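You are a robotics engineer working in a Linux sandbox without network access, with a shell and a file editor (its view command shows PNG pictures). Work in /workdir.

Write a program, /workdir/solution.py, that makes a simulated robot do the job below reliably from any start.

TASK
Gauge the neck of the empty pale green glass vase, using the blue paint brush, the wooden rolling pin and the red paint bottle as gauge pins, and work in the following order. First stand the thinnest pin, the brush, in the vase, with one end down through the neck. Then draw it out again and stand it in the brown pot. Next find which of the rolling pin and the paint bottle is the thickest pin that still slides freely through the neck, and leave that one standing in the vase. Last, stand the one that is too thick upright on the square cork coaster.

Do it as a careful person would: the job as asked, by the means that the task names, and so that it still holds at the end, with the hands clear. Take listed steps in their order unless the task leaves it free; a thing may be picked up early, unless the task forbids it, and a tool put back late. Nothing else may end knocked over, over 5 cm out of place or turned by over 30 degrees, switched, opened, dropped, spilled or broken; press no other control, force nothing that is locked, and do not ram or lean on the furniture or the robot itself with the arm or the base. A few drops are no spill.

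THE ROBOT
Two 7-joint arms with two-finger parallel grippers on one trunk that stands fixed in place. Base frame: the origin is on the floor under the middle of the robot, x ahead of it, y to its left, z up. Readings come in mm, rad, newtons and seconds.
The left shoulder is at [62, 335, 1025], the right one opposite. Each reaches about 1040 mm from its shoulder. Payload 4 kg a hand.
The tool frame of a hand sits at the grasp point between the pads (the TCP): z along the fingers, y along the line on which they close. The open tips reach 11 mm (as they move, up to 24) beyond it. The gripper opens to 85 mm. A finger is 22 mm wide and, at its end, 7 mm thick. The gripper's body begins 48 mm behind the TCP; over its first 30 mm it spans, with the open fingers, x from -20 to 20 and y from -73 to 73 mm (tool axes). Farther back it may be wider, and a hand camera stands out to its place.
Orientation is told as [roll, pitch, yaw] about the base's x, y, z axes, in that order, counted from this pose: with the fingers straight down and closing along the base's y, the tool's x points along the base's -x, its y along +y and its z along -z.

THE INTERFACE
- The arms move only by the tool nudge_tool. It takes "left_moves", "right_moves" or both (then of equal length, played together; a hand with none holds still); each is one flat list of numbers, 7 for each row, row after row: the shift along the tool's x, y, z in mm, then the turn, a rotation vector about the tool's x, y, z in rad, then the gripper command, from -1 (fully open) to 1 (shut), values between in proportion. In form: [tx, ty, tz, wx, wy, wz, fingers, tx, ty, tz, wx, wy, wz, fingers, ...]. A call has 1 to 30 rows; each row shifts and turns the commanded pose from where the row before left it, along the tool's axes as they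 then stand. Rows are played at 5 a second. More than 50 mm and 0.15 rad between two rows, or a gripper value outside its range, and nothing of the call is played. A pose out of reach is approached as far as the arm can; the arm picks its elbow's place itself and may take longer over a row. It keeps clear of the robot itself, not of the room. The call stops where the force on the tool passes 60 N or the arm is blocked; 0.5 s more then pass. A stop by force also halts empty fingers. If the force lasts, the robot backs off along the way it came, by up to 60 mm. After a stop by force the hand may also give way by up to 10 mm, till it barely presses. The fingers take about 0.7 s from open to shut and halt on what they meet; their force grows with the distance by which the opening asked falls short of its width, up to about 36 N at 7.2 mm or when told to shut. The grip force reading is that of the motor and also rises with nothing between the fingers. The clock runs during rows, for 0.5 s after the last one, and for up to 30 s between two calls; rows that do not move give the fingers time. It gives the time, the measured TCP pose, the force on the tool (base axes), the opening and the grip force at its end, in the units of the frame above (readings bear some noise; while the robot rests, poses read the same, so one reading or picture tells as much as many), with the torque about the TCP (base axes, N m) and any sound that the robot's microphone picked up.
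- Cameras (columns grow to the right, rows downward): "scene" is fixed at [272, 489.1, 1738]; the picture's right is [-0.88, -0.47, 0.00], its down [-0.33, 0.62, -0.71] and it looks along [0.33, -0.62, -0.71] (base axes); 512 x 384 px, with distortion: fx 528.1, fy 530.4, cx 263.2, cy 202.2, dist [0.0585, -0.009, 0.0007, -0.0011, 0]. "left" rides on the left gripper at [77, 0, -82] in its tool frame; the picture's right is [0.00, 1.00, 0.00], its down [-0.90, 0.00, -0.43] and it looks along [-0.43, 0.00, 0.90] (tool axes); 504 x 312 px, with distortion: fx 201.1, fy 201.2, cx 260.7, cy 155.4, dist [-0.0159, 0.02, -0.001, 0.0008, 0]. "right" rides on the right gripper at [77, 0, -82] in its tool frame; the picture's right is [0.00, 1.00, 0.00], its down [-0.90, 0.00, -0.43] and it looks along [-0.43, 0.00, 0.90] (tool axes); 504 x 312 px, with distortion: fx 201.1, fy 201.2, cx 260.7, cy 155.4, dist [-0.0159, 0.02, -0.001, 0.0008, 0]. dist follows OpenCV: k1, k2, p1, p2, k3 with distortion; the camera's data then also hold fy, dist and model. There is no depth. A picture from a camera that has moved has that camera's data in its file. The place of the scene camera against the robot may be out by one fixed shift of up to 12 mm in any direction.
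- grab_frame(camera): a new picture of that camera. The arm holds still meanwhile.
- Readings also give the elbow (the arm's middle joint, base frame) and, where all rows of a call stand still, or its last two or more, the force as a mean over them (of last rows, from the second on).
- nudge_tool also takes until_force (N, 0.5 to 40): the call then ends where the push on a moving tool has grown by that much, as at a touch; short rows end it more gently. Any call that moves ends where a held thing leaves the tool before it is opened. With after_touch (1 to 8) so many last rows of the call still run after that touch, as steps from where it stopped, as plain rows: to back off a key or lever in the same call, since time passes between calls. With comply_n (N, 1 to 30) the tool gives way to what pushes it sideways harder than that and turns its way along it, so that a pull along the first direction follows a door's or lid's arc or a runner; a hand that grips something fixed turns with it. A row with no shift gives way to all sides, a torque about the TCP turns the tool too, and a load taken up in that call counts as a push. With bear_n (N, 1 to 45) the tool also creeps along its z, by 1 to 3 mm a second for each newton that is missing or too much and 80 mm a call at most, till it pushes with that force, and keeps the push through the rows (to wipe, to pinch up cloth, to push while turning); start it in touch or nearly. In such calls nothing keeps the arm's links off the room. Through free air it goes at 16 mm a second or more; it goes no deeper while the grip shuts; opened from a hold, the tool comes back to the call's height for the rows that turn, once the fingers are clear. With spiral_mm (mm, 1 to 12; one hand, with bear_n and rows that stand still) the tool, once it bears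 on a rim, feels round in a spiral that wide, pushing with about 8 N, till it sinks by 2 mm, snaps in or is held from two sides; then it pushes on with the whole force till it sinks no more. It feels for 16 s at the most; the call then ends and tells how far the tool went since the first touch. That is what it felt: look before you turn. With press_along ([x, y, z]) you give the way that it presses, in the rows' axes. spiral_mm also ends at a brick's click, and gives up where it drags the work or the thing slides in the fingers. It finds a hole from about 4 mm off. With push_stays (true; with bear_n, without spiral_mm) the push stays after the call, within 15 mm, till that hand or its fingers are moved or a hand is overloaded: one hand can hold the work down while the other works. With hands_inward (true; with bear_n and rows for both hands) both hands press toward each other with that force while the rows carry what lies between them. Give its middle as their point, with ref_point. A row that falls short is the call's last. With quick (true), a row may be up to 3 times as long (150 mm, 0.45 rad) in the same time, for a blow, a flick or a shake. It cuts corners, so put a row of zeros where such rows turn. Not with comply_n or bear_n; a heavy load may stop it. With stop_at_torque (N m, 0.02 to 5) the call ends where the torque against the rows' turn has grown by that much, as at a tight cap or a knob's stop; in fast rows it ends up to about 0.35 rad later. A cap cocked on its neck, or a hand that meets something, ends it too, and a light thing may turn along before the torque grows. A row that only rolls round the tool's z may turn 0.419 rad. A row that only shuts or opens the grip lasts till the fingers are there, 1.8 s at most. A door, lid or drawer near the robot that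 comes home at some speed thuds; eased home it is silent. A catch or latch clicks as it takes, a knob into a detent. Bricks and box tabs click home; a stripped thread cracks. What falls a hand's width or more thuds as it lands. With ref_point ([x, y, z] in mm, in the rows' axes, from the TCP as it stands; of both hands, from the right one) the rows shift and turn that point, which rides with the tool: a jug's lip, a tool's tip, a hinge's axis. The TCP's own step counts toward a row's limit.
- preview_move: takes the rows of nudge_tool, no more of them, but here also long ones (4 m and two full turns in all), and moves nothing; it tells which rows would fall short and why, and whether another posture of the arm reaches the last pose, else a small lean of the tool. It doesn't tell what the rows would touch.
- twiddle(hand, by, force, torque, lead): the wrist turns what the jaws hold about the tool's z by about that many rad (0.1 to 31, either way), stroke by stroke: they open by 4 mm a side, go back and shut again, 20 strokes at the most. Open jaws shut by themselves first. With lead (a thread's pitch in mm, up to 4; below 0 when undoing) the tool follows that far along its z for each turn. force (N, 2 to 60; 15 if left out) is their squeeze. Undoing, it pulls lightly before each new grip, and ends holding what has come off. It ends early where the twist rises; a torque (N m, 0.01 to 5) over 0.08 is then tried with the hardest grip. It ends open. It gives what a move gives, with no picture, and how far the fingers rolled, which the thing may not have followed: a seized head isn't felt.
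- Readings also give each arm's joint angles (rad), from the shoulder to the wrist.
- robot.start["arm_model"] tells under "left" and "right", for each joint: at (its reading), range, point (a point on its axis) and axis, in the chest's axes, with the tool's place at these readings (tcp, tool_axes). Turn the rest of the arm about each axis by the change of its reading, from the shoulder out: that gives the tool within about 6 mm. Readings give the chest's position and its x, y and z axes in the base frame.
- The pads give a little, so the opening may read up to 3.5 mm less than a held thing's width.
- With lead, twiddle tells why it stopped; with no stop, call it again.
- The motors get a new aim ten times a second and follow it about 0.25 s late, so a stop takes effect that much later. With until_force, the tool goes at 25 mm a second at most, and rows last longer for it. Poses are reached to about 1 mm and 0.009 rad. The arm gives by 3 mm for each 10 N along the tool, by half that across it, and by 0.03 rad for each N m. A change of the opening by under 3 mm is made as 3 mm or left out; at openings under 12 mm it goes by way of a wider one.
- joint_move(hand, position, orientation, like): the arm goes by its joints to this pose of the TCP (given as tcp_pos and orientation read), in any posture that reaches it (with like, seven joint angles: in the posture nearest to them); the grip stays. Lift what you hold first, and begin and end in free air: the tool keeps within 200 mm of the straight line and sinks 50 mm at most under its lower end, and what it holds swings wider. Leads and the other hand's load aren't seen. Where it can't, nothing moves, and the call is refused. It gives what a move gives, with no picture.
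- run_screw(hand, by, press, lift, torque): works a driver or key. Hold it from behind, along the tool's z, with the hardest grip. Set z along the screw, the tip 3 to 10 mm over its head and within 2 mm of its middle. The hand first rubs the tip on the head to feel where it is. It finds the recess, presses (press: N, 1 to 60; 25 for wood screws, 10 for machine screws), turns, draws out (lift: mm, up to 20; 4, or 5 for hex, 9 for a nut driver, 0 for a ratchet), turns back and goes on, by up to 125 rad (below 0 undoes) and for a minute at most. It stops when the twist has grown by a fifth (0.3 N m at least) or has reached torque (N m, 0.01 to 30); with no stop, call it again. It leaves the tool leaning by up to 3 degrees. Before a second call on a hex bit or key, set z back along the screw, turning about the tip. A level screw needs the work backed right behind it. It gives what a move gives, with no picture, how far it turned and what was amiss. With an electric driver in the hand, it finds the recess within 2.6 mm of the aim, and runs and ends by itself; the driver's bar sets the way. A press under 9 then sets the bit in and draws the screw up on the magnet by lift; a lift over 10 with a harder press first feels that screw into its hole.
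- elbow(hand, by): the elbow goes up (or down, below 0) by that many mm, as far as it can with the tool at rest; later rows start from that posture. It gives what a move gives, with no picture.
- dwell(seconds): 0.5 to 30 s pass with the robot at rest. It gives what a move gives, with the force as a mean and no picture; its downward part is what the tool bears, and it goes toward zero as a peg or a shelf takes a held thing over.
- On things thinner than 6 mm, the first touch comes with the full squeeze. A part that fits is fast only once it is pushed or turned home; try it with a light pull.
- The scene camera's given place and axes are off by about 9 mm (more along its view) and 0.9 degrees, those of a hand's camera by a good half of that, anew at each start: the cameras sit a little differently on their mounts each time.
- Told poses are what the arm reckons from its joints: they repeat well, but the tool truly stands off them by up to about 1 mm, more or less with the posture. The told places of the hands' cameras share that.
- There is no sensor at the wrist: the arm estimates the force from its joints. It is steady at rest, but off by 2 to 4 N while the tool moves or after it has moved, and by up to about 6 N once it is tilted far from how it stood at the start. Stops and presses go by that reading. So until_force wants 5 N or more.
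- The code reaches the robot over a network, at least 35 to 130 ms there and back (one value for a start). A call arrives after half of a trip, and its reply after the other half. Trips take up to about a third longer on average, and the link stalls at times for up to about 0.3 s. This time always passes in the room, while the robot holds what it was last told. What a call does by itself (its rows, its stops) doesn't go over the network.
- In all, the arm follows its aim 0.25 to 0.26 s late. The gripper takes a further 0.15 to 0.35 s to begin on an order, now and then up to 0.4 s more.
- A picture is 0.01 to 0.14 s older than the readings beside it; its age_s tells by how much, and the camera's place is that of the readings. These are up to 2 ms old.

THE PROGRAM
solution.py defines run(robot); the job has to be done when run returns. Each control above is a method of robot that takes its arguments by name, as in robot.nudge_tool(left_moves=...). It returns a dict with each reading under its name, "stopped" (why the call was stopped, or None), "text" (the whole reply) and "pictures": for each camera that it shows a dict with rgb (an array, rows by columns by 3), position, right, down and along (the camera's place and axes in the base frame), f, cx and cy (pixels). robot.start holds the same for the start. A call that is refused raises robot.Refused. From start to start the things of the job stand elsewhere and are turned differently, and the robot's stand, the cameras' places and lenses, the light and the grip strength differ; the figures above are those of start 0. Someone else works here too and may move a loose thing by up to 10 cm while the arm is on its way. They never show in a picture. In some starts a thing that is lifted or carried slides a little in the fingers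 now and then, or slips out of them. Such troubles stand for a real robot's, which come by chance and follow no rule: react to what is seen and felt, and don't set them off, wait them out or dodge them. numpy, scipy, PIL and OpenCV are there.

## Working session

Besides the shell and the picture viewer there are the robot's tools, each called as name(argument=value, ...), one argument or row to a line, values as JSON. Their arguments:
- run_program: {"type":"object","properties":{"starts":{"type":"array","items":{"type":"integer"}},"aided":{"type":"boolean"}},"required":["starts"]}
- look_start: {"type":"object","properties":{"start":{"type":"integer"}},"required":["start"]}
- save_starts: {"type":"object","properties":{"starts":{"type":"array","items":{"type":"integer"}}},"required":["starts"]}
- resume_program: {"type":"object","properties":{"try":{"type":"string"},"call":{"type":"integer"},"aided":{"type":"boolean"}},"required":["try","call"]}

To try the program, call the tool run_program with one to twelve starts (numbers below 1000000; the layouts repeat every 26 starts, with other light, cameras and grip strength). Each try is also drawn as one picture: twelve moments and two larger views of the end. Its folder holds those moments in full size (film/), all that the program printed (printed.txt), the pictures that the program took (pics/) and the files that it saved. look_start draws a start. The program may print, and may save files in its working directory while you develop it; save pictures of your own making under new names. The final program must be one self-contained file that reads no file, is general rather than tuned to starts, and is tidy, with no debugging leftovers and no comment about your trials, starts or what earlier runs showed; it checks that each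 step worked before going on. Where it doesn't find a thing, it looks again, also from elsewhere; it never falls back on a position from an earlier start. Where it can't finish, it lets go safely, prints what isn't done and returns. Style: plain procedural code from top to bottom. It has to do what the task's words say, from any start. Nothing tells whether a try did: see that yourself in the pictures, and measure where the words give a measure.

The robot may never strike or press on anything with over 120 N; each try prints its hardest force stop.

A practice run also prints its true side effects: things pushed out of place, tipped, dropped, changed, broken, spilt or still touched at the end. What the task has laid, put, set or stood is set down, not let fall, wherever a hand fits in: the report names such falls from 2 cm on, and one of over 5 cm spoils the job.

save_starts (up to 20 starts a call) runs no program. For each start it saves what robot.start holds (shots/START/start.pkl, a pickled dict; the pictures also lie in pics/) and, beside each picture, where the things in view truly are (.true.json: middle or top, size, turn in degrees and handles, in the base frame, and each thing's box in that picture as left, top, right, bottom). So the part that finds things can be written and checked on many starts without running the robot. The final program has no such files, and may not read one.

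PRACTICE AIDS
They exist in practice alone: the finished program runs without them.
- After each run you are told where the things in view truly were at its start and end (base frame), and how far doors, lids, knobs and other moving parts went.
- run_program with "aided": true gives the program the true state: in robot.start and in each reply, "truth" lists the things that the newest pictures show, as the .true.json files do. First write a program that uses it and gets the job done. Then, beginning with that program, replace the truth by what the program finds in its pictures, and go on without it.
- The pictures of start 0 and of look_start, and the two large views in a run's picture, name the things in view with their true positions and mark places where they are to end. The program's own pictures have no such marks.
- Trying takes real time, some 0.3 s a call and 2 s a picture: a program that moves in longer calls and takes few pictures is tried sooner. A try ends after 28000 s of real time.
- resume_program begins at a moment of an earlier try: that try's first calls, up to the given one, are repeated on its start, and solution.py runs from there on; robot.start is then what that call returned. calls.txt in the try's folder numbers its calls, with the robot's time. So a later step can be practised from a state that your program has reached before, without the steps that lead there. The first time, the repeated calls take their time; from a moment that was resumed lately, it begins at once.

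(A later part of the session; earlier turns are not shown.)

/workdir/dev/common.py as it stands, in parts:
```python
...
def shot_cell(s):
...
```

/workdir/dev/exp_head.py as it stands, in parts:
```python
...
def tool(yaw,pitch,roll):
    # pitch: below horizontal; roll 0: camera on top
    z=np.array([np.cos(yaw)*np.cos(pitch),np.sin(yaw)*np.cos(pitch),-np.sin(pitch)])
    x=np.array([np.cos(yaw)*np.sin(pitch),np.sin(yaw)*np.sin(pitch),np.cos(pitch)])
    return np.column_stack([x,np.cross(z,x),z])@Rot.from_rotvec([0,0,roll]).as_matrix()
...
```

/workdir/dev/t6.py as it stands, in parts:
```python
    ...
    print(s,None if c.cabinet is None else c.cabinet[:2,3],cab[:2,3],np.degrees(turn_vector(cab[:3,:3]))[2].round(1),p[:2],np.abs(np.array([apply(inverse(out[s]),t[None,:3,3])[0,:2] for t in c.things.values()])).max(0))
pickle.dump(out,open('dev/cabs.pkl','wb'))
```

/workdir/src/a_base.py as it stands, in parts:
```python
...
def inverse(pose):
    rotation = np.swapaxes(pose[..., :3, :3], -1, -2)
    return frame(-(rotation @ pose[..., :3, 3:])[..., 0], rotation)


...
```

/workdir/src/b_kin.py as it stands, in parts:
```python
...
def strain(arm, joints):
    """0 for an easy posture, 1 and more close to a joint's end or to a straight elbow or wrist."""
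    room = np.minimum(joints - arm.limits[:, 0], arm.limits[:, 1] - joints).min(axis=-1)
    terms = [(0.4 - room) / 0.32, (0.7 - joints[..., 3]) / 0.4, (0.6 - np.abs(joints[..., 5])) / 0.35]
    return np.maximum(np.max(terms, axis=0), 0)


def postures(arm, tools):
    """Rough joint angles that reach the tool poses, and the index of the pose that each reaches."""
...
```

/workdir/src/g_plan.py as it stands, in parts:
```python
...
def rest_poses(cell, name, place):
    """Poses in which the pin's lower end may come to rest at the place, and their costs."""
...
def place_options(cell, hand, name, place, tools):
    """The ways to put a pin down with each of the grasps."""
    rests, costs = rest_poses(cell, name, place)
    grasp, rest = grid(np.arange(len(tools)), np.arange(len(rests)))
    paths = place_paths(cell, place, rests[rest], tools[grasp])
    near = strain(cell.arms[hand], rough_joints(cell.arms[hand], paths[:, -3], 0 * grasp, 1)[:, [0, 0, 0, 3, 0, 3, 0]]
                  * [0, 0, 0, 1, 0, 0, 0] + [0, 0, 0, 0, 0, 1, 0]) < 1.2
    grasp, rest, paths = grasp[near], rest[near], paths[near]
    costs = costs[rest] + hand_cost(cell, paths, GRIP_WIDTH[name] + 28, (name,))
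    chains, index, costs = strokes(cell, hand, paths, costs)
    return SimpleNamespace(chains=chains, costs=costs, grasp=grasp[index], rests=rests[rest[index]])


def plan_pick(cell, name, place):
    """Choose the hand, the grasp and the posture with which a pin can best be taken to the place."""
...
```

```bash
cd /workdir; python - <<'E'
s=open('/workdir/src/g_plan.py').read()
a=s.index('    near = strain(');b=s.index('    grasp, rest, paths = grasp[near]')
s=s[:a]+'    near = np.isin(np.arange(len(paths)), postures(cell.arms[hand], paths[:, -3])[1])\n'+s[b:]
open('/workdir/src/g_plan.py','w').write(s)
import pickle
c=pickle.load(open('dev/cabs.pkl','rb'))
for k,p in {8:(729,22.5),11:(658.3,-48.3),19:(623,-13),14:(658.3,22.5)}.items(): c[k][:2,3]=p
pickle.dump(c,open('dev/cabs.pkl','wb'))
E
cat > dev/t7.py <<'E'
exec(open('/workdir/dev/common.py').read())
cabs=pickle.load(open('dev/cabs.pkl','rb'))
def desc(p):
    t=p.tool;return f"{p.hand[0]} c{p.cost:.1f} h{t[2,3]:.0f} dip{np.degrees(-np.arcsin(t[2,2])):.0f} {'up' if t[2,0]>0 else 'dn'} e{int(p.end[2,3]>0)} r{np.degrees(p.roll):.0f}"
for s in map(int,sys.argv[1:]):
    c=shot_cell(s);c.cabinet=cabs[s];c.bottle_spot=c.things['bottle'][:3,3];out=[];t=time.time()
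    for name,place in(('brush','vase'),('brush','pot'),('bottle','vase'),('rolling pin','vase'),('bottle','coaster')):
        P=plan_pick(c,name,place)
        if not P:
            out.append('NONE');
            if name!='bottle': r,k=rest_poses(c,name,place);c.things[name]=r[k.argmin()]
            continue
        p=P[0];out.append(desc(p))
        if (name,place)!=('bottle','vase'):
            o=place_options(c,p.hand,name,place,p.tool[None]);c.things[name]=o.rests[o.costs.argmin()]@inverse(p.end)
    print(s,'%.0fs'%(time.time()-t),' | '.join(out),flush=True)
E
export OMP_NUM_THREADS=1; python dev/t7.py $(seq 0 12) > /tmp/a.txt & python dev/t7.py $(seq 13 24) > /tmp/b.txt; wait; cat /tmp/a.txt /tmp/b.txt
```

```text
0 3s r c1.2 h176 dip15 dn e0 r0 | r c0.9 h176 dip15 up e0 r345 | NONE | r c1.3 h178 dip30 dn e0 r0 | r c0.8 h92 dip15 up e0 r90
1 3s r c2.2 h172 dip-0 dn e0 r0 | r c1.5 h176 dip15 up e0 r345 | NONE | r c1.3 h177 dip15 dn e0 r0 | r c0.7 h92 dip15 up e0 r150
2 3s l c1.1 h176 dip15 up e0 r0 | r c1.0 h176 dip15 up e0 r45 | NONE | l c1.8 h203 dip30 dn e0 r0 | r c0.6 h92 dip30 up e0 r240
3 3s r c2.9 h168 dip-15 up e0 r6 | l c1.1 h176 dip15 up e0 r330 | NONE | r c2.5 h178 dip30 up e1 r12 | r c0.9 h92 dip-0 up e0 r135
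4 3s r c1.1 h176 dip15 dn e0 r0 | r c1.7 h176 dip15 up e0 r105 | NONE | l c3.0 h178 dip30 dn e0 r-12 | r c0.7 h92 dip15 up e0 r150
5 3s l c3.1 h176 dip15 up e1 r0 | r c4.0 h172 dip-0 up e1 r0 | NONE | r c1.3 h177 dip15 dn e0 r6 | r c2.6 h92 dip-0 up e0 r135
6 2s l c2.6 h168 dip-15 dn e0 r-6 | l c1.0 h176 dip15 up e0 r315 | NONE | r c3.8 h227 dip15 dn e1 r12 | r c1.2 h92 dip30 up e0 r30
7 3s r c1.7 h168 dip-15 up e0 r0 | r c1.5 h172 dip-0 up e0 r75 | NONE | r c1.6 h178 dip30 dn e1 r0 | r c0.7 h92 dip15 up e0 r345
8 2s l c4.0 h168 dip-15 up e1 r0 | l c3.3 h176 dip15 dn e1 r0 | NONE | r c2.3 h178 dip30 dn e0 r6 | r c0.9 h92 dip-0 up e0 r90
9 2s l c2.9 h172 dip-0 dn e0 r-6 | r c1.0 h172 dip-0 up e0 r45 | NONE | r c1.2 h177 dip15 dn e1 r0 | r c0.9 h92 dip15 up e0 r210
10 3s r c1.2 h176 dip15 dn e0 r0 | r c1.0 h172 dip-0 up e0 r75 | NONE | r c1.3 h177 dip15 dn e0 r0 | r c0.9 h92 dip15 up e0 r195
11 3s r c1.3 h176 dip15 dn e0 r0 | r c1.0 h176 dip15 up e0 r345 | NONE | r c1.2 h177 dip15 dn e1 r0 | r c1.3 h92 dip-0 up e0 r120
12 3s r c2.0 h168 dip-15 up e0 r0 | r c1.1 h172 dip-0 up e0 r75 | NONE | r c1.5 h177 dip15 dn e1 r6 | r c0.7 h92 dip15 up e0 r135
13 3s l c2.9 h168 dip-15 up e0 r-6 | l c1.4 h176 dip15 up e0 r0 | NONE | r c1.5 h178 dip30 dn e1 r0 | r c0.8 h92 dip-0 up e0 r315
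14 3s r c1.1 h176 dip15 dn e0 r0 | r c1.3 h176 dip15 up e0 r15 | NONE | r c1.4 h178 dip30 dn e1 r0 | r c0.7 h92 dip15 up e0 r285
15 3s l c2.2 h172 dip-0 dn e0 r-6 | r c1.6 h176 dip15 up e0 r75 | NONE | r c2.6 h227 dip15 dn e0 r-12 | r c1.2 h92 dip42 up e0 r255
16 3s r c1.6 h172 dip-0 up e0 r0 | r c1.6 h176 dip15 up e0 r345 | NONE | r c1.2 h177 dip15 dn e1 r0 | r c0.9 h92 dip30 dn e0 r45
17 2s r c2.3 h176 dip15 dn e0 r0 | r c1.3 h176 dip15 up e0 r75 | NONE | r c2.2 h178 dip30 dn e1 r6 | l c0.7 h92 dip-0 up e0 r180
18 3s l c2.5 h172 dip-0 up e0 r-6 | l c1.9 h176 dip15 dn e0 r0 | NONE | l c1.6 h178 dip30 up e1 r12 | r c0.9 h92 dip-0 up e0 r120
19 3s l c1.0 h172 dip-0 dn e0 r0 | r c1.0 h176 dip15 up e0 r45 | NONE | l c1.3 h178 dip30 dn e0 r0 | r c0.7 h92 dip15 up e0 r105
20 3s l c1.0 h176 dip15 dn e0 r0 | r c1.5 h172 dip-0 up e0 r30 | NONE | l c2.6 h228 dip30 up e1 r12 | r c0.7 h92 dip15 up e0 r0
21 3s l c1.8 h168 dip-15 up e0 r0 | r c1.6 h172 dip-0 up e0 r30 | NONE | l c1.1 h178 dip30 up e0 r0 | r c0.7 h92 dip15 up e0 r120
22 3s l c1.0 h176 dip15 dn e0 r0 | r c1.0 h172 dip-0 up e0 r45 | NONE | r c1.0 h177 dip15 up e0 r-6 | r c0.7 h92 dip15 up e0 r180
23 3s l c1.7 h172 dip-0 dn e0 r-6 | r c1.9 h176 dip15 up e0 r45 | NONE | l c1.3 h178 dip30 up e0 r6 | r c0.9 h92 dip-0 up e0 r270
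24 3s l c1.3 h179 dip30 up e0 r0 | r c1.9 h176 dip15 up e0 r45 | NONE | r c1.1 h178 dip30 up e1 r-6 | r c1.1 h92 dip15 up e0 r225
```

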